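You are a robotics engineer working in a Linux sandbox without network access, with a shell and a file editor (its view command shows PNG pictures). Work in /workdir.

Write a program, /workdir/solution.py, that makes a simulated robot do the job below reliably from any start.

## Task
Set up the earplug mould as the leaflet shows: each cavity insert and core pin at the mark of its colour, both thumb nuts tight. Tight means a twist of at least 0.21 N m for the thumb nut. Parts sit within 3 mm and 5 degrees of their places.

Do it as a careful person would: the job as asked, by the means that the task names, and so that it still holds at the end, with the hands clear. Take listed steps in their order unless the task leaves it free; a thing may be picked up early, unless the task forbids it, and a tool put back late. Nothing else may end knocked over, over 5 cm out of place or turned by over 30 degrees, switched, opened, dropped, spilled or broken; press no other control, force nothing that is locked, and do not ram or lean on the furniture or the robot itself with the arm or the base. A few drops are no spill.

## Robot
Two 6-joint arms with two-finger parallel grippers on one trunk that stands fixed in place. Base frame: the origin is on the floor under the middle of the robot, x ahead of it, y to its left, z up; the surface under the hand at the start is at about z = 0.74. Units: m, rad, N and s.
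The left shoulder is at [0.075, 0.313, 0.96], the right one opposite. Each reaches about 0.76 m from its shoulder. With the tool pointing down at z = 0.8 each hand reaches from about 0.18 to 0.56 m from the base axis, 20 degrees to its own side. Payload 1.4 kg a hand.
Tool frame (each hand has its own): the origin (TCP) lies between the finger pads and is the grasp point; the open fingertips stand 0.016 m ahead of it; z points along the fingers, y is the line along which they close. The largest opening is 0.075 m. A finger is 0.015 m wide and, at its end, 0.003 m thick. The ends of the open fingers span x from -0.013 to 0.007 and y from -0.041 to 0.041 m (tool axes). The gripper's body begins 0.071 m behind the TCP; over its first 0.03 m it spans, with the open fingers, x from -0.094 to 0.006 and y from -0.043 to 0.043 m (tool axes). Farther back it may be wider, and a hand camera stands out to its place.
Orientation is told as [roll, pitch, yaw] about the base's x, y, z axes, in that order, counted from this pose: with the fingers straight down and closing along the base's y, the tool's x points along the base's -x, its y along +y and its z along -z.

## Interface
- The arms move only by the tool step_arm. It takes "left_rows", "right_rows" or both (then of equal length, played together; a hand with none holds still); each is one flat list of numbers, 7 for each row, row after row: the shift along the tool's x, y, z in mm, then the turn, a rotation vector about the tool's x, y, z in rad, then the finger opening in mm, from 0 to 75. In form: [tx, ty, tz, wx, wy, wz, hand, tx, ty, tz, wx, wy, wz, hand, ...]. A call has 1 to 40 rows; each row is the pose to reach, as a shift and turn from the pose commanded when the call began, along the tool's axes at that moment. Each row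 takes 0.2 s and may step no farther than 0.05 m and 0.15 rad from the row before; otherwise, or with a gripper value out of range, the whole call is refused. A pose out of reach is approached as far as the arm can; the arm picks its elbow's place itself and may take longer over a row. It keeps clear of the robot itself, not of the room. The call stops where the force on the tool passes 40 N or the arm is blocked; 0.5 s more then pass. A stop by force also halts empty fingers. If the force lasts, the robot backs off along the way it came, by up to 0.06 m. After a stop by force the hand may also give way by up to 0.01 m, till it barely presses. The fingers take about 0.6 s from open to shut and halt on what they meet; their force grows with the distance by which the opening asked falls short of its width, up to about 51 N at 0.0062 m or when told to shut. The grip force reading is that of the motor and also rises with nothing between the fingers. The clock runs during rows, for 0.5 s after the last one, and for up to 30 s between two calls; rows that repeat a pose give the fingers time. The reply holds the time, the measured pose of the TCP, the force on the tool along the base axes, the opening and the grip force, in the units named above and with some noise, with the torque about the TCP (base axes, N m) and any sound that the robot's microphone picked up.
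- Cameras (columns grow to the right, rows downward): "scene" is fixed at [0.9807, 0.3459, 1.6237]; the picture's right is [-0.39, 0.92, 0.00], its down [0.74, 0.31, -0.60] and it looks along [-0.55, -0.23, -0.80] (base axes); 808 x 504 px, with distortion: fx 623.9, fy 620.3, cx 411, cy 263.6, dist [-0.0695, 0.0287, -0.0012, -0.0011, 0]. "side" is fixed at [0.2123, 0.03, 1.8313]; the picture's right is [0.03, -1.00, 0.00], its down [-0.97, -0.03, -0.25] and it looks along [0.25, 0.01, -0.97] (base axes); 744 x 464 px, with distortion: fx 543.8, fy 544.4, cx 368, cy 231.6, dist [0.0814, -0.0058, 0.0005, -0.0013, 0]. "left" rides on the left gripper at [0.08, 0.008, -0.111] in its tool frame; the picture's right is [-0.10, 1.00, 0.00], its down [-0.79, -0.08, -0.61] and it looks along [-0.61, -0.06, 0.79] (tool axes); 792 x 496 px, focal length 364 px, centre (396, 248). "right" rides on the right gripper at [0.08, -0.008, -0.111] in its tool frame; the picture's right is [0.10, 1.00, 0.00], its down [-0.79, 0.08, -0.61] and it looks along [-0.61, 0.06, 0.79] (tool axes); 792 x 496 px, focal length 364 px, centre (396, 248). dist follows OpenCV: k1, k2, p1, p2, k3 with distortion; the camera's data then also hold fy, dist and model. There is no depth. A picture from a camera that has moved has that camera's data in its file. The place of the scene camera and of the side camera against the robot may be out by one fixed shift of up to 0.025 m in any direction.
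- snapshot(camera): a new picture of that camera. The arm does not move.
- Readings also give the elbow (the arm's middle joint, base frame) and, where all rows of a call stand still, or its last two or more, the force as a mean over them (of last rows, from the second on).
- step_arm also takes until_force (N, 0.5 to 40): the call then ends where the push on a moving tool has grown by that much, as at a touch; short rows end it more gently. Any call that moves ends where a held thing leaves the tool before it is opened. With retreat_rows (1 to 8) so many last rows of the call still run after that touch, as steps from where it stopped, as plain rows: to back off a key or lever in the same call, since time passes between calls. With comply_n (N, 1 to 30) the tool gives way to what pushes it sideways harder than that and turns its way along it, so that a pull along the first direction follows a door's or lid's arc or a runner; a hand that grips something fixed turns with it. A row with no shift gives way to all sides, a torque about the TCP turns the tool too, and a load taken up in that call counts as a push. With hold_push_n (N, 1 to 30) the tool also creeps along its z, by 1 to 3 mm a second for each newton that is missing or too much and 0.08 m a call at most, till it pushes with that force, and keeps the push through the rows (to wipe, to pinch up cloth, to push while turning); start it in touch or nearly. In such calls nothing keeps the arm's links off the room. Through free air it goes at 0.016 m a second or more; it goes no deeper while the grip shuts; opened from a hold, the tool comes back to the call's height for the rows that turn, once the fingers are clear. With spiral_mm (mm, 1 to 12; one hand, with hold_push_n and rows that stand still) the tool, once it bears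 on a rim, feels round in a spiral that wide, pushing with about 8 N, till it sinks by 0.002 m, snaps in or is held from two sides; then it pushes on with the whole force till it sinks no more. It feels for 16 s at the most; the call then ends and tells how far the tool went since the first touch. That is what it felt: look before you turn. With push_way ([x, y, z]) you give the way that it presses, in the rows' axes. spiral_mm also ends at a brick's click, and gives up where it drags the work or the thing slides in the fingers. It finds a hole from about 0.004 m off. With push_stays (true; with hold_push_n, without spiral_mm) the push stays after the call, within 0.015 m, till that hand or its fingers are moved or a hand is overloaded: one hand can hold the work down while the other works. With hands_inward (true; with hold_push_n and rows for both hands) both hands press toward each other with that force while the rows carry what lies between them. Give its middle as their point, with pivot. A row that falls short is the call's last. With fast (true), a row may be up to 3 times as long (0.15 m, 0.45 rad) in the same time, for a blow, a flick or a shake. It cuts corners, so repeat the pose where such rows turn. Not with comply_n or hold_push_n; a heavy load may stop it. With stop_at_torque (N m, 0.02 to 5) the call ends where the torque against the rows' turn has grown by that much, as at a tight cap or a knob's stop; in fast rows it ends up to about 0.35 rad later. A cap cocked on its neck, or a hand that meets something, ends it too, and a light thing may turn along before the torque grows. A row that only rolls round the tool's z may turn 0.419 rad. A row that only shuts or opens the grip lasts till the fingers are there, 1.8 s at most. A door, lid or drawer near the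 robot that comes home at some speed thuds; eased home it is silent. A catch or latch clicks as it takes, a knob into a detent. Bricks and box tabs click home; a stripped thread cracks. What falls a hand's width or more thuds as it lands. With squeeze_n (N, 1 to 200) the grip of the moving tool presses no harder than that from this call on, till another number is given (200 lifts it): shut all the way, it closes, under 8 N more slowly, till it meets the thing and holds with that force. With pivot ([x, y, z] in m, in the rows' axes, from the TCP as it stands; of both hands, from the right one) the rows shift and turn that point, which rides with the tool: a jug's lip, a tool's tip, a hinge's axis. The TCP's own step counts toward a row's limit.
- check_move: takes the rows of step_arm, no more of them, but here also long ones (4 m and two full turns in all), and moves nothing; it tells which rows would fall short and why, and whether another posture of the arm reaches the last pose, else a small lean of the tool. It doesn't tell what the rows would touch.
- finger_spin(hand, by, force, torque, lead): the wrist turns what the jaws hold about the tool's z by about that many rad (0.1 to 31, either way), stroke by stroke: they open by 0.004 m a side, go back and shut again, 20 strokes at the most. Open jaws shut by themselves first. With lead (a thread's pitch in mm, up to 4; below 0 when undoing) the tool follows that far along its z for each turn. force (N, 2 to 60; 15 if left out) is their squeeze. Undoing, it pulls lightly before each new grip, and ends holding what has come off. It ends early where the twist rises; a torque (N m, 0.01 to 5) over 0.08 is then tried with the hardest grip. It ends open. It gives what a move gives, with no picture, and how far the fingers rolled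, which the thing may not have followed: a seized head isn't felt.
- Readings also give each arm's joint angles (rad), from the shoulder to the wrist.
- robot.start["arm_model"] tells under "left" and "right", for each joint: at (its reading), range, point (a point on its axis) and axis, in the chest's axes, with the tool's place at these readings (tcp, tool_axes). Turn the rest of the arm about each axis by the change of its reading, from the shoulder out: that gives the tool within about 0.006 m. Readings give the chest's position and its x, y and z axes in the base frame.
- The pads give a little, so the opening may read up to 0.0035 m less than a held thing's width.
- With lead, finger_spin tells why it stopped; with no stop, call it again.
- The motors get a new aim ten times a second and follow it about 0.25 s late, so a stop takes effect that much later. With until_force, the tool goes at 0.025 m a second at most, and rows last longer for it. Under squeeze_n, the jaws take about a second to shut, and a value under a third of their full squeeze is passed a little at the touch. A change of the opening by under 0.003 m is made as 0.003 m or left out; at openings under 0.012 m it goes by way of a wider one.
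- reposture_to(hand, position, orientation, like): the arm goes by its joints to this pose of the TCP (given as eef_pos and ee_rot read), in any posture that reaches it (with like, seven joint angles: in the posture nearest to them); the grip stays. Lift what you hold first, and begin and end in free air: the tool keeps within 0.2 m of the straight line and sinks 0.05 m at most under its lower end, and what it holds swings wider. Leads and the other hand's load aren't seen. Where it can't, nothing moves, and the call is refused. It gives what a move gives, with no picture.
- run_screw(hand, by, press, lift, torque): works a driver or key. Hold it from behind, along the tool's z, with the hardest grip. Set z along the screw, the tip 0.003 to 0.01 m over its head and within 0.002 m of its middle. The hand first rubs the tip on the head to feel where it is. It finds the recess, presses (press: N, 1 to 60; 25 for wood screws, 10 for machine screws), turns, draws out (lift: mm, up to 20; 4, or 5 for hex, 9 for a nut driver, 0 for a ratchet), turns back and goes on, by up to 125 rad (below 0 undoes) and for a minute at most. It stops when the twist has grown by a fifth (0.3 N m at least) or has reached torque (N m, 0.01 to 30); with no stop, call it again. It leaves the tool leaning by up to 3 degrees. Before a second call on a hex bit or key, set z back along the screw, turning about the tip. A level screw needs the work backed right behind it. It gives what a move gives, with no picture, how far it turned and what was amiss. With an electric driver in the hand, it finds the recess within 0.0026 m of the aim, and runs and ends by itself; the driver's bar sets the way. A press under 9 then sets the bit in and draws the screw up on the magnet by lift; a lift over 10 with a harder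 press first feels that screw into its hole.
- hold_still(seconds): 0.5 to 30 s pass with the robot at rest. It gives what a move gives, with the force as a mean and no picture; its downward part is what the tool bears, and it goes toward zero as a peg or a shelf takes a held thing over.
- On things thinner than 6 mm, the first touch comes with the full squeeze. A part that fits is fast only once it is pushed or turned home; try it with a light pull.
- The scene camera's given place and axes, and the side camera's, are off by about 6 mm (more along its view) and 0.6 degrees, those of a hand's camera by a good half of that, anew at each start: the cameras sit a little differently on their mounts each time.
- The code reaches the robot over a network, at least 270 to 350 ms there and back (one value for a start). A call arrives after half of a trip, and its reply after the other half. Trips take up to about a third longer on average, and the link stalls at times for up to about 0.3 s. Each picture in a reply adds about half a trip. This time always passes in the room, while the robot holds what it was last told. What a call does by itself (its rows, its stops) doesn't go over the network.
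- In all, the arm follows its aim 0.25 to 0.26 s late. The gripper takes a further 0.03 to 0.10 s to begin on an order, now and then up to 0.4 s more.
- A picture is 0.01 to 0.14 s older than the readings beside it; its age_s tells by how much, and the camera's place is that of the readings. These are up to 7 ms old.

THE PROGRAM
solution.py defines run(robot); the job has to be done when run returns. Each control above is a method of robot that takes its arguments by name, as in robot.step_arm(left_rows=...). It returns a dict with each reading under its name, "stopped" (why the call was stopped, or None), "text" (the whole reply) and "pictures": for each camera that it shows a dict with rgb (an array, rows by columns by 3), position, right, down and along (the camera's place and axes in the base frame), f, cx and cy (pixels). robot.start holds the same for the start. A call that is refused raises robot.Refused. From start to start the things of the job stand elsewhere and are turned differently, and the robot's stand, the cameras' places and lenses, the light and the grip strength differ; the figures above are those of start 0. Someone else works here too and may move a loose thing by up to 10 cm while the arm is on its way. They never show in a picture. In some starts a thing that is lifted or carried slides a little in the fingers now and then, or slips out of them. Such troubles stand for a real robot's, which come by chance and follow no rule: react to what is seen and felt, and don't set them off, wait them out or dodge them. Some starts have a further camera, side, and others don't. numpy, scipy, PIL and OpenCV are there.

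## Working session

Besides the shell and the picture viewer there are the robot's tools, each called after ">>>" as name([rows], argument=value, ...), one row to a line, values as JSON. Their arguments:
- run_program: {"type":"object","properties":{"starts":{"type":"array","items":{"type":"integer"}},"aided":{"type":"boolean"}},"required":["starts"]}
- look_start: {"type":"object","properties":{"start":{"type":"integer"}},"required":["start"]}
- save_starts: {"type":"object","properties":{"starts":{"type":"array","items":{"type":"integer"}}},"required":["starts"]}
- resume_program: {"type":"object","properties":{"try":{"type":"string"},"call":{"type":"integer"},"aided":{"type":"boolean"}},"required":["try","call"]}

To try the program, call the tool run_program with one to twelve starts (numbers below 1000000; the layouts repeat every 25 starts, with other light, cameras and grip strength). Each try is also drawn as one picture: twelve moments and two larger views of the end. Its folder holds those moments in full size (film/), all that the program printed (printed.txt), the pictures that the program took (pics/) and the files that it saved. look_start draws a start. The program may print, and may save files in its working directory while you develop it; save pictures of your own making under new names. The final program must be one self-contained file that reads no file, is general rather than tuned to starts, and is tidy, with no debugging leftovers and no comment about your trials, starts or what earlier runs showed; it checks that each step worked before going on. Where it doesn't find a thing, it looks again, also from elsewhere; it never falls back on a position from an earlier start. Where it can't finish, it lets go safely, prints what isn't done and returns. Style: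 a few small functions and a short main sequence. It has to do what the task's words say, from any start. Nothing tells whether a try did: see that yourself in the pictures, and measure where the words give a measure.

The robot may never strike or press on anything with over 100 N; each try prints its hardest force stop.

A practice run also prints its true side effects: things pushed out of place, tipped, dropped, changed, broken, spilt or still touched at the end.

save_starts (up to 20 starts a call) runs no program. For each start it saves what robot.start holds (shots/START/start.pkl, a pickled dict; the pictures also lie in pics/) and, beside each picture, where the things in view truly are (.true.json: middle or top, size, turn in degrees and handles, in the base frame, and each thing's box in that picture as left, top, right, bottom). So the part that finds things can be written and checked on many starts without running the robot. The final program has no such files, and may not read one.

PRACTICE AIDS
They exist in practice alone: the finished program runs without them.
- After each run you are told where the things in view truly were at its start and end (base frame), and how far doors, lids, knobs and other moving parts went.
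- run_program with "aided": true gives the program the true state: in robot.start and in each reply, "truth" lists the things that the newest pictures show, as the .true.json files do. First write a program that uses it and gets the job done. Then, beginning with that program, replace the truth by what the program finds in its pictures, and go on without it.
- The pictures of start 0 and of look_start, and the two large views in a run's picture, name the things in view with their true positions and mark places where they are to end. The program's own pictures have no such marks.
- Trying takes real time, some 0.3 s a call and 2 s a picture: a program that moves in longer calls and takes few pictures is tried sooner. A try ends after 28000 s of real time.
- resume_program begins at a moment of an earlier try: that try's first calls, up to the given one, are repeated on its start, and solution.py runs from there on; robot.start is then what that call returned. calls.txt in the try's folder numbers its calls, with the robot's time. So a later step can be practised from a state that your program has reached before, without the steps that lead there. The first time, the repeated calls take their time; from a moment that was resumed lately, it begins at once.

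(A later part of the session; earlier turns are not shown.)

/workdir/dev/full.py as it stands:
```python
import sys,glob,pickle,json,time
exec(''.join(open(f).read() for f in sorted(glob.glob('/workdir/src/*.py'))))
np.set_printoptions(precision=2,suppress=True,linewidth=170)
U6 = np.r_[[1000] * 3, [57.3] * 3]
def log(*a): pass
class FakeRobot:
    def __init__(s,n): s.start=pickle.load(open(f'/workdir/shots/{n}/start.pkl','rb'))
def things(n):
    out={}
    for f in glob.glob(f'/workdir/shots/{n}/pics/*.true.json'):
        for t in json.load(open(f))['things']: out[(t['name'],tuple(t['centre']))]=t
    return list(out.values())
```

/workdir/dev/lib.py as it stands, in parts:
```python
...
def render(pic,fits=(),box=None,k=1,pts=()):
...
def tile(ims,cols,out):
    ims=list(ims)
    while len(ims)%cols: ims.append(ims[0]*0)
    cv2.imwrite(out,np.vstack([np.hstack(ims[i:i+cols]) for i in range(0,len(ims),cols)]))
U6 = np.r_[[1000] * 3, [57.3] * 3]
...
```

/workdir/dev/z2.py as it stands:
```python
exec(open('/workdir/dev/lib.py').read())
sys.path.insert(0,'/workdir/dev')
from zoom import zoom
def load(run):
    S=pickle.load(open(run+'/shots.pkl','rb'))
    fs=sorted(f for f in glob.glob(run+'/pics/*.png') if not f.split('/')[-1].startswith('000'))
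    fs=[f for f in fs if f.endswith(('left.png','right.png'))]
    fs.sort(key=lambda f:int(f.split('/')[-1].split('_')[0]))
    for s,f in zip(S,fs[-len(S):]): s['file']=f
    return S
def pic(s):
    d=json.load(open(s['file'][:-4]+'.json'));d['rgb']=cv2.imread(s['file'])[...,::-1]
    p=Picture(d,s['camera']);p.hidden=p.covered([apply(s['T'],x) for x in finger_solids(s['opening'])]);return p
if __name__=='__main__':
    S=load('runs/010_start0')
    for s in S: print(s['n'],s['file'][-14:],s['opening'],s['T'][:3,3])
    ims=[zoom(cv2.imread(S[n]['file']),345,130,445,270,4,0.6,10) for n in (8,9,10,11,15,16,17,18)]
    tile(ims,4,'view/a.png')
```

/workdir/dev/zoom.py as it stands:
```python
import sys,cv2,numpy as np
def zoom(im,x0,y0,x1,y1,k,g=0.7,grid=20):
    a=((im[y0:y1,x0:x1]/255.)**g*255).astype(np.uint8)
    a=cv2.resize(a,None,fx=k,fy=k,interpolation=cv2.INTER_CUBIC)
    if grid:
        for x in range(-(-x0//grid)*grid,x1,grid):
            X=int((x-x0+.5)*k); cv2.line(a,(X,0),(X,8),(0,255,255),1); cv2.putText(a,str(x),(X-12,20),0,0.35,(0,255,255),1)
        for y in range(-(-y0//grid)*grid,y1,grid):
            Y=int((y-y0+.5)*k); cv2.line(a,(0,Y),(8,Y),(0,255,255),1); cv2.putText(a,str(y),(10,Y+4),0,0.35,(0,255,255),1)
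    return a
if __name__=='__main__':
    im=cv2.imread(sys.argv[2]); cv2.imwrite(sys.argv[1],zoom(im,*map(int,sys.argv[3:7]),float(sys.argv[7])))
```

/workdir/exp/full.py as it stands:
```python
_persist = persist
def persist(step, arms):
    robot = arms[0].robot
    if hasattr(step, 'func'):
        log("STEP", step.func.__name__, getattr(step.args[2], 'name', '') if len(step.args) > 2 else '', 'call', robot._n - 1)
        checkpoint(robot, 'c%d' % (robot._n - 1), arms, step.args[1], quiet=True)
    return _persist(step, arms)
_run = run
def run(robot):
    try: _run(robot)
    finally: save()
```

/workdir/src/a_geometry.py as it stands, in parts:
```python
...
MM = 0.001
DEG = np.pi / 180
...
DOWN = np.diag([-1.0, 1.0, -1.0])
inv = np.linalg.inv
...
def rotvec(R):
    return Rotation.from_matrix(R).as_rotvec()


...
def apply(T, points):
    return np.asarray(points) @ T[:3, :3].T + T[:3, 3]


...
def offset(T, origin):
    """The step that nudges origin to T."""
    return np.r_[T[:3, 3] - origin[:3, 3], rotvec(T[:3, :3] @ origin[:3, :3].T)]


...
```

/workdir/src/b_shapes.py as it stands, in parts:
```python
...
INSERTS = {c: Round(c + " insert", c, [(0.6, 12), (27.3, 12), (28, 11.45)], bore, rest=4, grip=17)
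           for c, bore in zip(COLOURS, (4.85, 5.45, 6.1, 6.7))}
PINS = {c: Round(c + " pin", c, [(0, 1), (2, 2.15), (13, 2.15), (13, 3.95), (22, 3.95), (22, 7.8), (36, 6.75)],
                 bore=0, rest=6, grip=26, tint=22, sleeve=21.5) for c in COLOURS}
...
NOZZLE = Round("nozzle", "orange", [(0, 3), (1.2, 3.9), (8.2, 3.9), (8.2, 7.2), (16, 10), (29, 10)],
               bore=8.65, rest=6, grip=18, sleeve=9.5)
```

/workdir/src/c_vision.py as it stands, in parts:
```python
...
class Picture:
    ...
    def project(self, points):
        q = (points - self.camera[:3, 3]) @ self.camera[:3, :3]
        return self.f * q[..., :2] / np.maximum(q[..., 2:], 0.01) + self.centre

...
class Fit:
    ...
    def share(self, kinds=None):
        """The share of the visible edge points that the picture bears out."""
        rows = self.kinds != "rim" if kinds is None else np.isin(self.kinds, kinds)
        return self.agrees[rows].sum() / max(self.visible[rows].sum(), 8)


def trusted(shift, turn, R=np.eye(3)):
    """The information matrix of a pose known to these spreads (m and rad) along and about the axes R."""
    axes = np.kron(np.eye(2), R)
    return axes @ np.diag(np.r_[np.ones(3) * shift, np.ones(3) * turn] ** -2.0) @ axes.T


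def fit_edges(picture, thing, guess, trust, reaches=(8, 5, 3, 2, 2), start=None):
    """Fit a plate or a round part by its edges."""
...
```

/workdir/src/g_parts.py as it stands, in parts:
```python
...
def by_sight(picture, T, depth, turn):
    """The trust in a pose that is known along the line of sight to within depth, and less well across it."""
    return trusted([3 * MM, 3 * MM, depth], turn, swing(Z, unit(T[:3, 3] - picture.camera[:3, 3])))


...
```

View /workdir/view/a.png

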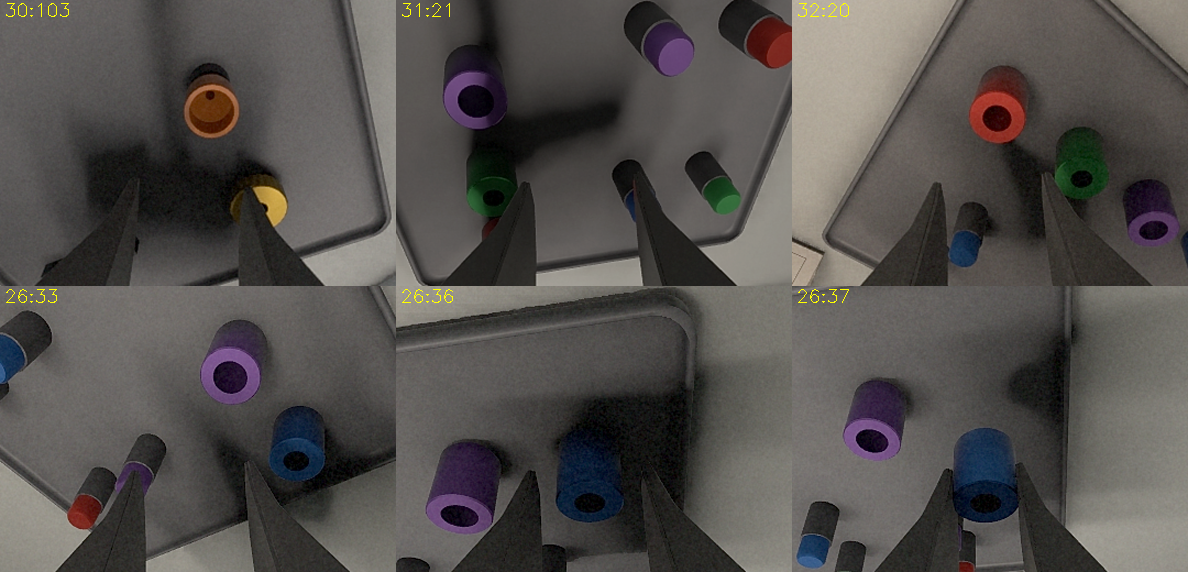

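```bash
cd /workdir && cat > dev/q5.py <<'EOF'
__name__='x'
exec(open('/workdir/dev/z2.py').read())
ims=[]
named = {p.name: p for p in [*INSERTS.values(), *PINS.values(), NUT, NOZZLE, LID]}
for run,name in [('038_start26','blue insert'),('038_start27','blue insert'),('038_start30','blue insert'),('038_start30','purple insert')]:
    S=load('/workdir/runs/'+run); s=[x for x in S if x['held']==name][0]; p=pic(s); part=named[s['held']]
    T=s['T']@s['grasp']
    pinch = trusted(np.array([9, 0.5, 9]) * MM, np.array([0.5, 12, 0.5]) * DEG, s['T'][:3, :3])
    f=fit_edges(p,part,T,pinch+by_sight(p,T,.2*MM,.5*DEG),(3,2,2)); print(offset(inv(s['T'])@f.T,s['grasp'])*U6,f.share(), rotvec(s['grasp'][:3,:3]@DOWN)/DEG)
    c=p.project(apply(T,[0,0,.014])).round().astype(int)
    b=(c[0]-42,c[1]-52,c[0]+42,c[1]+52)
    p.rgb=p.rgb*1.8
    ims.append(render(p,[],b,4)); ims.append(render(p,[f],b,4,[apply(f.T,part.rings[:,:3])]))
tile(ims[::2]+ims[1::2],4,'/workdir/view/a.png')
EOF
python3 dev/q5.py;  awk '/STEP fit_part purple/,/STEP fit_lid/' runs/038_start30/log.txt | grep -v "track\|learn\|trim" | head -42 | cut -c1-100
```

```text
[ 0.142  0.181  0.167 -0.206 -0.16   0.053] 0.7183098591549296 [ 0.    14.626  0.   ]
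[ 0.391  0.106  0.234 -0.159  0.065  0.058] 0.7397260273972602 [ 0.    19.897  0.   ]
[ 0.161 -0.083  0.125 -0.066 -0.052  0.017] 0.7361111111111112 [ 0.    14.818  0.   ]
[-0.045 -0.071  0.088 -0.019  0.006  0.007] 0.7162162162162162 [ 0.    19.945  0.   ]
[57] STEP fit_part purple insert call 169
[58]   take purple insert [481.84 231.26 743.05] clear 0.04672426233363093 turn 0.0 [ 0.34 -0.05 -0.
[60]   stereo 0.23378116876370103 miss 0.3142721815028848 z -1.751767153930106
[61]   near purple insert [478.76 229.76 741.95] [-0.   -0.01  1.  ] 0.9
[62]   near purple insert [478.54 229.33 741.8 ] [-0.   -0.01  1.  ] 0.86
[62]   gripped 0.0225
[63]    loose 0.72 0.59
[63]    loose 0.72 0.97
[63]    held [-1.96 -0.15  2.2  -0.05 -0.91  0.02] 0.97
[63]   place clear 0.0034733976041874115 turn -59.957867641552966 view 63
[64]    held [ 0.04 -0.09 -0.02  0.12 -0.13 -0.04] 0.89
[65]    held [ 0.09 -0.09 -0.03  0.16 -0.04 -0.06] 0.8
[65]   at [ 5.58  1.75 29.98]
[66]    held [ 0.05  0.03 -0.05  0.01 -0.   -0.  ] 0.84
[66]   at [-0.73 -2.02 20.23]
[67]    held [ 0.   -0.01 -0.06 -0.02  0.31  0.01] 0.92
[67]   at [1.89 2.29 0.07]
[68]    held [ 0.08 -0.05  0.01  0.05  0.24 -0.02] 0.93
[68]   at [-1.17  0.02 -1.97]
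[68]   touch -1.9743940610369186
[68]    seek [0.68 1.33 0.01] 1.5
[68]    seek [ 0.53  0.96 -0.13] 2.0
[68]    seek [-0.    0.98 -0.41] 2.3
[68]    seek [ 1.49 -6.11 -0.17] 1.7
[68]    seek [ 1.41 -5.75 -0.38] 2.3
[68]    seek [ 1.31 -5.28 -0.71] 2.9
[68]    seek [ 1.15 -4.51 -0.89] 3.5
[68]    seek [ 0.98 -3.69 -1.3 ] 4.1
[68]    seek [ 0.78 -2.74 -1.33] 4.7
[68]    seek [ 1.01 -2.13 -1.41] 5.3
[68]    seek [-0.02 -1.89 -1.29] 5.9
[68]    seek [ 2.07 -1.45 -1.51] 6.0
[68]    seek [ 0.07 -1.01 -1.52] 6.0
[68]    seek [-14.31  -1.25  -0.96] 5.4
[69]    held [ 0.4   0.03  0.34 -0.08  0.41  0.03] 0.77
[69]   at [-6.65 -4.51 21.89]
[70]    loose 0.67 0.73
[70]    loose 0.67 0.95
[70]    held [-1.45 -0.12  1.79  0.14 -0.16 -0.05] 0.95
[70]   at [-2.04  1.26 15.04]
[71]    held [-0.02 -0.02  0.01  0.02 -0.03 -0.01] 0.92
[71]   at [ 0.47 -0.08  4.48]
```

View /workdir/view/a.png

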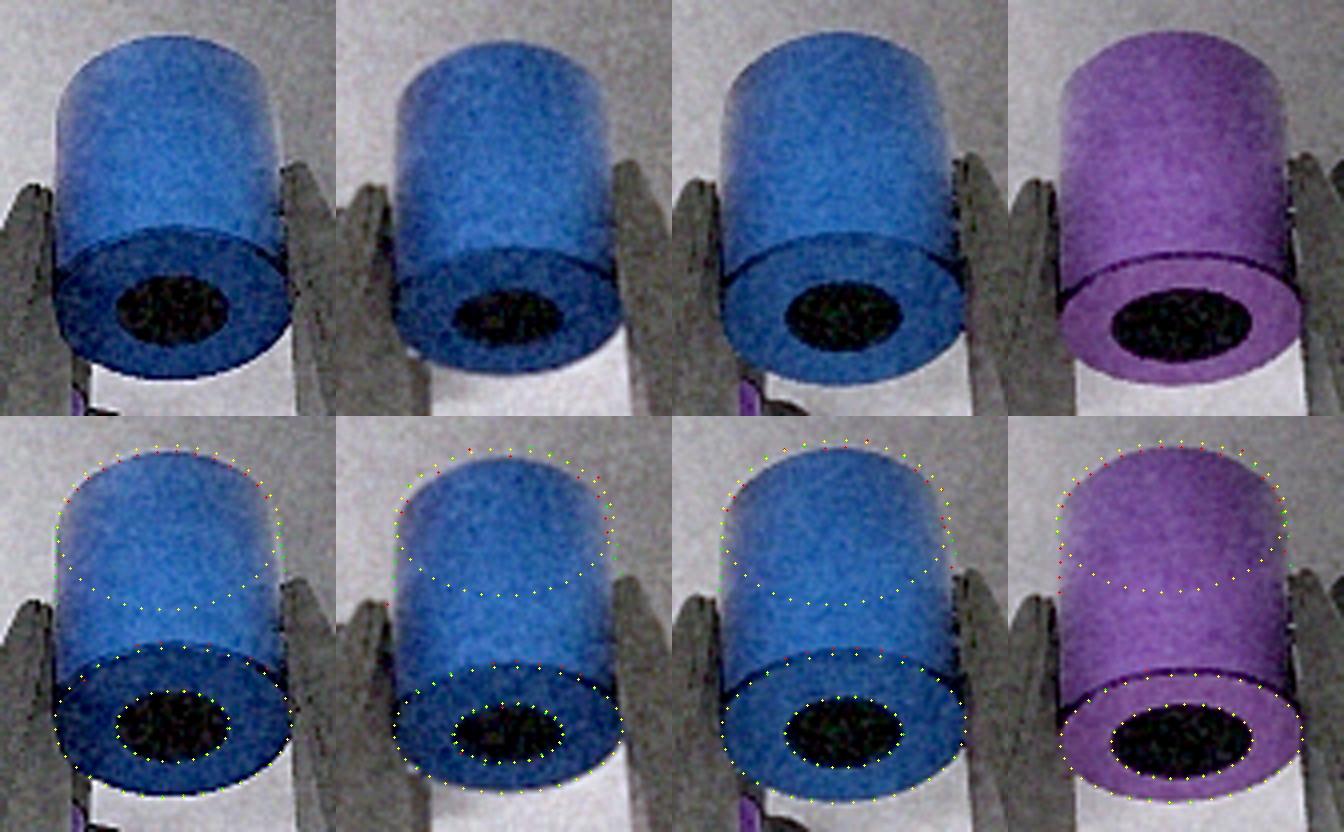

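```bash
cd /workdir && wc -l src/*.py dev/devtools.py exp/full.py && cat dev/build.sh
```

```text
   80 src/a_geometry.py
  144 src/b_shapes.py
  267 src/c_vision.py
  305 src/d_arm.py
  111 src/e_mould.py
  103 src/f_tow.py
  276 src/g_parts.py
   77 src/h_lid.py
   95 src/i_nuts.py
   41 src/z_main.py
   44 dev/devtools.py
   11 exp/full.py
 1554 total
#!/bin/bash
# build.sh [experiment.py]
cd /workdir
cat src/*.py > solution.py
if [ -n "$1" ]; then cat dev/devtools.py "$1" >> solution.py; fi
python3 -c "import ast;ast.parse(open('/workdir/solution.py').read())"
```

```bash
cd /workdir && cat src/a_geometry.py src/b_shapes.py src/c_vision.py
```

```text
import copy
import itertools
from contextlib import suppress
from functools import partial

import cv2
import numpy as np
from scipy.optimize import least_squares
from scipy.spatial.transform import Rotation

MM = 0.001
DEG = np.pi / 180
X, Y, Z = np.eye(3)
DOWN = np.diag([-1.0, 1.0, -1.0])
inv = np.linalg.inv
norm = np.linalg.norm


# ---------------------------------------------------------------- geometry

def rot(vector):
    return cv2.Rodrigues(np.array(vector, float))[0]


def rotvec(R):
    return Rotation.from_matrix(R).as_rotvec()


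def pose(R=np.eye(3), p=(0, 0, 0)):
    T = np.eye(4)
    T[:3, :3], T[:3, 3] = R, p
    return T


def apply(T, points):
    return np.asarray(points) @ T[:3, :3].T + T[:3, 3]


def nudged(T, step):
    """T shifted by step[:3] and turned about its own origin by step[3:]."""
    return pose(rot(step[3:]) @ T[:3, :3], T[:3, 3] + step[:3])


def shifted(T, shift):
    return pose(T[:3, :3], T[:3, 3] + shift)


def offset(T, origin):
    """The step that nudges origin to T."""
    return np.r_[T[:3, 3] - origin[:3, 3], rotvec(T[:3, :3] @ origin[:3, :3].T)]


def unit(vector):
    return vector / np.maximum(norm(vector, axis=-1, keepdims=True), 1e-12)


def heading(vector):
    return np.arctan2(vector[1], vector[0])


def level(yaw):
    return np.array([np.cos(yaw), np.sin(yaw), 0.0])


def wrap(angle):
    return (angle + np.pi) % (2 * np.pi) - np.pi


def angle_between(a, b):
    return np.arctan2(norm(np.cross(a, b)), np.dot(a, b))


def swing(a, b):
    """The shortest turn that takes direction a to direction b."""
    return rot(unit(np.cross(a, b) + 1e-9 * Y) * angle_between(a, b))


def facing(yaw, lean=0.0, roll=0.0):
    """Tool axes: fingers down, leant forward by lean, the whole turned by yaw."""
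    return rot(yaw * Z) @ rot(-lean * Y) @ rot(roll * X) @ DOWN


# ---------------------------------------------------------------- shapes of the things

TABLE = 0.74
COLOURS = ("green", "blue", "red", "purple")
HUES = {"red": (-16, 10), "orange": (10, 29), "brass": (29, 66), "green": (100, 160),
        "blue": (200, 242), "purple": (250, 300)}
ROW = dict(zip(COLOURS, np.array([-48, -16, 16, 48]) * MM))


def line(a, b, count):
    """Edge points as rows of place and direction; the inside lies to their left."""
    a, b = np.array(a, float), np.array(b, float)
    t = np.linspace(0, 1, count + 2)[1:-1, None]
    return np.c_[(a + t * (b - a)) * MM, np.tile(unit(b - a), (count, 1))]


def rectangle(x, y, width, depth, counts, z=0.0):
    corners = [(x + i * width / 2, y + j * depth / 2, z) for i, j in ((-1, -1), (1, -1), (1, 1), (-1, 1))]
    return np.vstack([line(corners[i], corners[(i + 1) % 4], counts[i % 2]) for i in range(4)])


def circle(x, y, radius, count, z=0.0):
    a = np.arange(count) * 2 * np.pi / count
    return np.c_[np.c_[x + radius * np.cos(a), y + radius * np.sin(a), z + 0 * a] * MM, -np.sin(a), np.cos(a), 0 * a]


def turned(profile, x=0.0, y=0.0, count=48):
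    """Points on a round body, from its (height, radius) profile."""
    return np.vstack([circle(x, y, radius, count, z)[:, :3] for z, radius in profile])


def box(low, high):
    return np.array(list(itertools.product(*zip(low, high)))) * MM


class Plate:
    """A flat part with four colour marks; its origin is the middle of its top face."""

    def __init__(self, name, size, mark_y, mark_depth, holes):
        self.name, self.width, self.posts = name, size[1] * MM, []
        self.body = box((-size[0] / 2, -size[1] / 2, -size[2]), (size[0] / 2, size[1] / 2, 0))
        self.marks = {c: np.array([ROW[c], mark_y * MM, 0]) for c in COLOURS}
        self.groups = [(c, rectangle(ROW[c] / MM, mark_y, 24, mark_depth, (8, 5), 0.25)) for c in COLOURS]
        self.groups += [("hole", circle(x, y, r, 24 if r > 8 else 14)) for x, y, r in holes]
        self.groups += [("rim", rectangle(0, 0, size[0], size[1], (24, 8)))]

    def bearing(self, x, y, top, radius, rings=()):
        """This plate with an upright cylinder on it, whose top shows rings of these radii."""
        plate = copy.copy(self)
        plate.posts = self.posts + [np.array([x, y, top, radius]) * MM]
        plate.groups = self.groups + [("edge", circle(x, y, r, 24 if r > 8 else 14, top)) for r in rings]
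        return plate

    def sunk(self, depth):
        return self

    def edges(self, eye):
        """The edges that no post hides from eye, with their kinds."""
        edges = np.vstack([points for _, points in self.groups])
        kinds = np.array([kind for kind, points in self.groups for _ in points])
        for *centre, top, radius in self.posts:
            rise = top - edges[:, 2:3]
            run = (eye[:2] - edges[:, :2]) * rise / np.maximum(eye[2] - edges[:, 2:3], MM)
            share = np.sum((centre - edges[:, :2]) * run, axis=1) / (np.sum(run ** 2, axis=1) + 1e-12)
            nearest = edges[:, :2] + run * np.clip(share, 0, 1)[:, None]
            free = (rise[:, 0] < 0.5 * MM) | (norm(nearest - centre, axis=1) > radius + MM)
            edges, kinds = edges[free], kinds[free]
        return edges, kinds


TIP = 0.016
STUDS = [np.array([x, 4, 0]) * MM for x in (-88, 88)]
LID_SEAT = np.array([0, 4, 26]) * MM
BOLSTER = Plate("bolster", (210, 68, 26), -25, 14, [(ROW[c] / MM, -2, 12.25) for c in COLOURS])
LID = Plate("lid", (200, 56, 10), -21.5, 9,
            [(ROW[c] / MM, -6, 4.25) for c in COLOURS] + [(0, 17, 4.25), (-88, 0, 5.25), (88, 0, 5.25)])
SEATED_LID = LID
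for stud_x in (-88, 88):
    BOLSTER = BOLSTER.bearing(stud_x, 4, 40.2, 5, [3.1]).bearing(stud_x, 4, 16.1, 10.2, [10.2])
    SEATED_LID = SEATED_LID.bearing(stud_x, 0, 14.2, 4, [3.1])

# A finger in tool axes, with y counted outward from its pad: its outline and its bulk.
FINGER_OUTLINE = [((-22.5, 0, -5), (-5.2, 0, 15.6), 14), ((-5.2, 0, 15.6), (3.5, 0, 15.7), 8),
                  ((5, 3.6, 16), (8, 6.1, -12), 16)]
FINGER_BULK = [np.array([(-5, 0, 16), (4, 0, 16), (5, 3.6, 16), (8, 6.1, -12), (8, 0, -12), (-28, 0, -12)]) * MM,
               np.array([(8, 6.1, -12), (8, 0, -12), (-28, 0, -12), (-60, 0, -60), (13, 0, -60), (13, 32, -60)]) * MM]


class Round:
    """A round part; its origin is the middle of its foot and its z runs up its axis.

    In mm: profile lists (height, radius) from the foot up, and from the height tint on it is coloured;
    bore is the radius of the hole in its top, rest the height of its foot on its tray, sleeve how deep
    it stands in a holder there, and grip the height on it at which the fingertips take it.
    """

    def __init__(self, name, colour, profile, bore, rest, grip, tint=0.0, sleeve=-1.0):
        self.name, self.colour, self.profile = name, colour, np.array(profile, float)
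        self.height, self.width = profile[-1][0] * MM, 2 * self.profile[:, 1].max() * MM
        self.rest, self.grip, self.sleeve = TABLE + rest * MM, grip * MM, sleeve * MM
        self.tint, self.floor = (tint - 0.1) * MM, -1
        self.body = turned(profile, count=16)
        self.patch = turned([(z, r) for z, r in profile if z >= tint])
        self.top_rings = [r for r in (profile[-1][1], bore) if r]
        slopes = np.arctan2(*np.diff(self.profile, axis=0).T)
        rings = [*self.profile[np.r_[True, np.abs(np.diff(slopes)) > 0.8, True]]]
        rings += [(profile[-1][0], bore)] * int(bore > 0)
        self.rings = np.vstack([circle(0, 0, r, int(12 + 2 * r), z) for z, r in rings])

    @property
    def middle(self):
        return self.patch.mean(axis=0)

    def sunk(self, depth):
        """This part with its foot out of sight in a hole."""
        part = copy.copy(self)
        part.floor, part.patch = depth, np.maximum(self.patch, [-1, -1, depth])
        return part

    def edges(self, eye):
        """The rings and flanks that can be seen from eye, with their kinds."""
        edges = [self.rings]
        for (z0, r0), (z1, r1) in zip(self.profile, self.profile[1:]):
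            if z1 - z0 > 3:
                reach = (r0 + (r1 - r0) / (z1 - z0) * (eye[2] / MM - z0)) * MM / norm(eye[:2])
                for side in (-1, 1) * int(abs(reach) < 1):
                    out = level(heading(eye) + side * np.arccos(reach))
                    edges.append(line(out * r0 + Z * z0, out * r1 + Z * z1, int((z1 - z0) / 2)))
        edges = np.vstack(edges)
        rays = edges[:, None, :3] / MM + unit(eye - edges[:, None, :3]) * np.geomspace(0.6, 45, 25)[:, None]
        radius = np.interp(rays[..., 2], *self.profile.T, left=0, right=0)
        free = np.all(norm(rays[..., :2], axis=2) > radius - 0.05, axis=1) & (edges[:, 2] > self.floor)
        return edges[free], np.where(edges[free, 2] > self.tint, "edge", "rim")


INSERTS = {c: Round(c + " insert", c, [(0.6, 12), (27.3, 12), (28, 11.45)], bore, rest=4, grip=17)
           for c, bore in zip(COLOURS, (4.85, 5.45, 6.1, 6.7))}
PINS = {c: Round(c + " pin", c, [(0, 1), (2, 2.15), (13, 2.15), (13, 3.95), (22, 3.95), (22, 7.8), (36, 6.75)],
                 bore=0, rest=6, grip=26, tint=22, sleeve=21.5) for c in COLOURS}
NUT = Round("thumb nut", "brass", [(0, 9), (6.6, 9), (6.6, 13.6), (15.7, 13.4)], bore=4.6, rest=3.5, grip=5)
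NOZZLE = Round("nozzle", "orange", [(0, 3), (1.2, 3.9), (8.2, 3.9), (8.2, 7.2), (16, 10), (29, 10)],
               bore=8.65, rest=6, grip=18, sleeve=9.5)


# ---------------------------------------------------------------- pictures

class Picture:
    """A white-balanced picture of a hand camera, with the camera's pose."""

    def __init__(self, data, camera):
        rgb = data["rgb"].astype(np.float32)
        grey = rgb.mean(axis=2)
        bright = (grey > np.median(grey)) & (rgb.max(axis=2) < 250)
        self.rgb = rgb / np.median(rgb[bright], axis=0)
        self.hsv = cv2.cvtColor(cv2.GaussianBlur(self.rgb, (0, 0), 0.7), cv2.COLOR_RGB2HSV)
        self.f, self.centre = data["f"], np.array([data["cx"], data["cy"]]) - 0.5
        self.camera, self.masks = camera, {}
        self.hidden = np.zeros(grey.shape, np.uint8)

    def mask(self, colour):
        if colour not in self.masks:
            hue, saturation, value = cv2.split(self.hsv)
            low, high = HUES[colour]
            least = 0.42 if colour in ("brass", "orange") else 0.25
            inside = ((hue - low) % 360 < high - low) & (saturation > least) & (saturation * value > 0.035)
            self.masks[colour] = inside.astype(np.float32)
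        return self.masks[colour]

    def blobs(self, colour, least=12):
        """The pixels of each patch of a colour."""
        mask = cv2.morphologyEx(self.mask(colour).astype(np.uint8), cv2.MORPH_OPEN, np.ones((2, 2)))
        count, labels, stats, _ = cv2.connectedComponentsWithStats(mask)
        return [np.argwhere(labels[y:y + h, x:x + w] == i)[:, ::-1] + [x - 0.5, y - 0.5]
                for i, (x, y, w, h, area) in enumerate(stats) if i and area >= least]

    def project(self, points):
        q = (points - self.camera[:3, 3]) @ self.camera[:3, :3]
        return self.f * q[..., :2] / np.maximum(q[..., 2:], 0.01) + self.centre

    def ray(self, pixel):
        return unit(self.camera[:3, :3] @ np.r_[(pixel - self.centre) / self.f, 1])

    def on_level(self, pixel, z):
        ray = self.ray(pixel)
        return self.camera[:3, 3] + ray * (z - self.camera[2, 3]) / min(ray[2], -0.05)

    def covered(self, solids):
        """What the hand and these convex solids hide."""
        hidden = self.hidden.copy()
        for solid in solids:
            hull = cv2.convexHull(np.round(self.project(solid)).astype(np.int32))
            cv2.fillConvexPoly(hidden, hull, 1)
            cv2.polylines(hidden, [hull], True, 1, 4)
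        return hidden

    def hide(self, solids):
        self.hidden = self.covered(solids)

    def without(self, solids):
        """This picture with some solids hidden."""
        picture = copy.copy(self)
        picture.hide(solids)
        return picture

    def shows(self, pixels, hidden):
        size = np.array(hidden.shape[::-1])
        inside = np.all((pixels > 3) & (pixels < size - 4), axis=-1)
        cells = np.clip(np.round(pixels).astype(int), 0, size - 1)
        return inside & (hidden[cells[..., 1], cells[..., 0]] == 0)

    def find_edges(self, pixels, outward, kinds, reach):
        """How far outward each expected edge truly lies, and whether it was found."""
        steps = np.arange(-reach - 2, reach + 2.1, 0.5)
        grid = pixels[:, None] + steps[:, None] * outward[:, None]
        along = (outward[:, ::-1] * [1, -1])[:, None]

        def scan(image):
            return sum(cv2.remap(image, (grid + k * along).astype(np.float32), None, cv2.INTER_LINEAR,
                                 borderMode=cv2.BORDER_REPLICATE) for k in (-0.8, 0, 0.8)) / 3

        colour = scan(self.rgb)
        change = colour[:, 5:-3] - colour[:, 3:-5]
        strength = norm(change, axis=2)
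        score = strength / np.sqrt(norm(colour[:, 4:-4], axis=2) + 0.1)
        for kind in set(kinds):
            rows = kinds == kind
            if kind in HUES:
                inside = scan(self.mask(kind))[rows]
                score[rows] *= np.clip(inside[:, :-8] - inside[:, 8:], 0, 1) ** 2
            elif kind == "hole":
                score[rows] *= change[rows].sum(axis=2) > 0
        score[:, 1:-1] *= (strength[:, 1:-1] >= strength[:, :-2]) & (strength[:, 1:-1] >= strength[:, 2:])
        score *= 1 - 0.5 * (steps[4:-4] / reach) ** 2
        best = score[:, 1:-1].argmax(axis=1) + 1
        rows = np.arange(len(best))
        a, b, c = (strength[rows, best + k] for k in (-1, 0, 1))
        peak = np.clip((a - c) / np.minimum(a - 2 * b + c, -1e-9), -1, 1)
        return steps[4:-4][best] + 0.25 * peak, score[rows, best] > 0.025


class Fit:
    """A thing's pose, moved from a guess until its edges lie on those of a picture.

    edges(T) gives the edge points and their kinds at pose T; trust is the information
    matrix of the guess, and sharpness that of the picture alone.
    """

    def __init__(self, picture, guess, trust, edges, hidden, reaches=(8, 5, 3, 2, 2), start=None):
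        self.T = guess if start is None else start
        for reach in reaches:
            points, directions, self.kinds = edges(self.T)
            pixels = picture.project(points)
            outward = unit(picture.project(points + 1e-4 * directions) - pixels)[:, ::-1] * [-1, 1]
            self.visible = picture.shows(pixels, hidden)
            shift, found = picture.find_edges(pixels, outward, self.kinds, reach)
            used = (found & self.visible) * np.where(self.kinds == "rim", 0.3, 1.0)
            self.seen = pixels + shift[:, None] * outward
            own = apply(inv(self.T), points)
            for width in (reach / 2, reach / 4, reach / 5):
                points = apply(self.T, own)
                pixels = picture.project(points)
                miss = np.sum((self.seen - pixels) * outward, axis=1)
                slope = np.stack([np.sum((picture.project(points + 1e-5 * e) - pixels) * outward, axis=1)
                                  for e in np.eye(3)], axis=1) / 1e-5
                J = np.c_[slope, np.cross(points - self.T[:3, 3], slope)]
                weighted = J.T * used / (1 + (miss / width) ** 2) / 0.7 ** 2
                self.sharpness = weighted @ J
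                pull = weighted @ miss - trust @ offset(self.T, guess)
                self.T = nudged(self.T, np.linalg.solve(self.sharpness + trust, pull))
        self.miss = np.where(found & self.visible, miss, 9)
        self.agrees = np.abs(self.miss) < 0.9
        self.trust = inv(inv(trust + self.sharpness / 4) + inv(trusted(0.6 * MM, 0.4 * DEG)))

    def share(self, kinds=None):
        """The share of the visible edge points that the picture bears out."""
        rows = self.kinds != "rim" if kinds is None else np.isin(self.kinds, kinds)
        return self.agrees[rows].sum() / max(self.visible[rows].sum(), 8)


def trusted(shift, turn, R=np.eye(3)):
    """The information matrix of a pose known to these spreads (m and rad) along and about the axes R."""
    axes = np.kron(np.eye(2), R)
    return axes @ np.diag(np.r_[np.ones(3) * shift, np.ones(3) * turn] ** -2.0) @ axes.T


def fit_edges(picture, thing, guess, trust, reaches=(8, 5, 3, 2, 2), start=None):
    """Fit a plate or a round part by its edges."""
    def edges(T):
        rows, kinds = thing.edges(apply(inv(T), picture.camera[:3, 3]))
        return apply(T, rows[:, :3]), rows[:, 3:] @ T[:3, :3].T, kinds

    return Fit(picture, guess, trust, edges, picture.hidden, reaches, start)


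def on_bench(point):
    return 0.1 < point[0] < 0.69 and abs(point[1]) < 0.7 and -0.025 < point[2] - TABLE < 0.09


def plate_guesses(picture, plate, z):
    """Level poses at which a plate's marks would lie on patches of their colours."""
    spots = {c: [picture.on_level(b.mean(axis=0), z) for b in picture.blobs(c)] for c in COLOURS}
    guesses = []
    for first, second in itertools.combinations(COLOURS, 2):
        for a, b in itertools.product(spots[first], spots[second]):
            scale = norm(b - a) / (ROW[second] - ROW[first])
            if 0.75 < scale < 1.3 and on_bench(a):
                expected = {c: a + unit(b - a) * scale * (ROW[c] - ROW[first]) for c in COLOURS}
                votes = sum(any(norm(s - expected[c]) < 6 * MM for s in spots[c]) for c in COLOURS)
                R = rot(heading(b - a) * Z)
                eye = picture.camera[:3, 3]
                guesses.append((votes, pose(R, eye + (a - eye) / scale - R @ plate.marks[first])))
    distinct = []
    for _, T in sorted(guesses, key=lambda g: -g[0]):
        if all(norm(T[:3, 3] - other[:3, 3]) > 12 * MM for other in distinct):
            distinct.append(T)
    return [T @ pose(p=-Y * aside * MM) for aside in (0, 8, 16, 24) for T in distinct[:5]]


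def find_plate(picture, plate, z, expected=None):
    """The best fit of a plate in the picture, or None; it lies no farther than a hand's length from expected."""
    trust, best = trusted(0.02, 4 * DEG), None
    guesses = plate_guesses(picture, plate, z)
    if expected is not None:
        guesses = [T for T in [expected] + guesses if norm(offset(T, expected)[:2]) < 0.16]
    for guess in guesses:
        fit = fit_edges(picture, plate, guess, trust)
        fit = fit_edges(picture, plate, fit.T, trust, (3, 2, 2))
        sound = (fit.share(COLOURS) > 0.68 and fit.share(["hole", "edge"]) > 0.55 and fit.agrees.sum() > 60
                 and abs(fit.T[2, 3] - z) < 0.045 and angle_between(fit.T[:3, 2], Z) < 14 * DEG)
        if sound and (best is None or fit.agrees.sum() > best.agrees.sum()):
            best = fit
        if best and best.share() > 0.8:
            break
    return best


def finger_solids(gap):
    return [(bulk + Y * gap / 2) * [1, side, 1] for bulk in FINGER_BULK for side in (-1, 1)]


def fit_fingers(picture, tool, gap):
    """Where the fingers truly are before the camera."""
    outline = np.vstack([line(*edge) for edge in FINGER_OUTLINE]) + np.r_[Y * gap / 2, 0, 0, 0]
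    both = np.vstack([outline * [1, 1, 1, -1, -1, -1], outline * [1, -1, 1, 1, -1, 1]])

    def edges(T):
        return apply(T, both[:, :3]), both[:, 3:] @ T[:3, :3].T, np.full(len(both), "hole")

    return Fit(picture, tool, trusted(5 * MM, 1e-4), edges, np.zeros_like(picture.hidden), (24, 16, 10, 5, 3, 2))


def fit_patch(picture, part, guess, trust, reaches=(8, 5, 3)):
    """A rough fit of a round part by the outline of its colour."""
    def edges(T):
        points = apply(T, part.patch)
        pixels = picture.project(points)
        ring = cv2.convexHull(pixels.astype(np.float32), clockwise=True, returnPoints=False)[:, 0]
        ring = np.r_[ring, ring[0]]
        run = np.r_[0, np.cumsum(norm(np.diff(pixels[ring], axis=0), axis=1))]
        at = (np.arange(40) + 0.5) / 40 * run[-1]

        def outline(where):
            return np.stack([np.interp(where, run, points[ring, k], period=run[-1]) for k in range(3)], axis=1)

        return outline(at), unit(outline(at + 1) - outline(at - 1)), np.full(len(at), part.colour)

    return Fit(picture, guess, trust, edges, picture.hidden, reaches)


def fit_round(picture, part, guess, trust):
    return fit_edges(picture, part, guess, trust, (3, 2, 2), fit_patch(picture, part, guess, trust).T)


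def overlap(picture, part, T, outline):
    """How well a part's colour at pose T covers an outline, from 0 to 1."""
    hull = cv2.convexHull(picture.project(apply(T, part.patch)).astype(np.float32))
    common = cv2.intersectConvexConvex(outline, hull)[0]
    return common / (cv2.contourArea(outline) + cv2.contourArea(hull) - common)


def resting(picture, part, outline, R, z):
    """The pose, turned by R and resting at height z, that puts a part's colour behind an outline."""
    T = pose(R, Z * (z - (part.body @ R.T)[:, 2].min()))
    middle = apply(T, part.middle)
    centre = (outline[:, 0].min(axis=0) + outline[:, 0].max(axis=0)) / 2
    return shifted(T, picture.on_level(centre, middle[2]) - middle)


def find_rounds(picture, part, stances, levels):
    """A fit for each such part in the picture that rests in one of the stances on one of the levels."""
    found = []
    for blob in picture.blobs(part.colour, 60):
        if not picture.shows(blob, picture.hidden).all():
            continue
        outline = cv2.convexHull(blob.astype(np.float32))
        guesses = [resting(picture, part, outline, R, z) for R in stances for z in levels]
        scored = [(overlap(picture, part, T, outline), i) for i, T in enumerate(guesses) if on_bench(T[:3, 3])]
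        fits = []
        for score, i in sorted(scored, reverse=True)[:6]:
            T = guesses[i]
            if score > 0.55:
                for turn in (3, 6):
                    fit = fit_round(picture, part, T, trusted(np.array([8, 8, 3]) * MM, turn * DEG))
                    T = fit.T
                if fit.share() > 0.62 and overlap(picture, part, T, outline) > 0.65:
                    fits.append(fit)
        if fits:
            found.append(max(fits, key=lambda fit: fit.share(["edge", "rim"]) + fit.share()))
    return found
```

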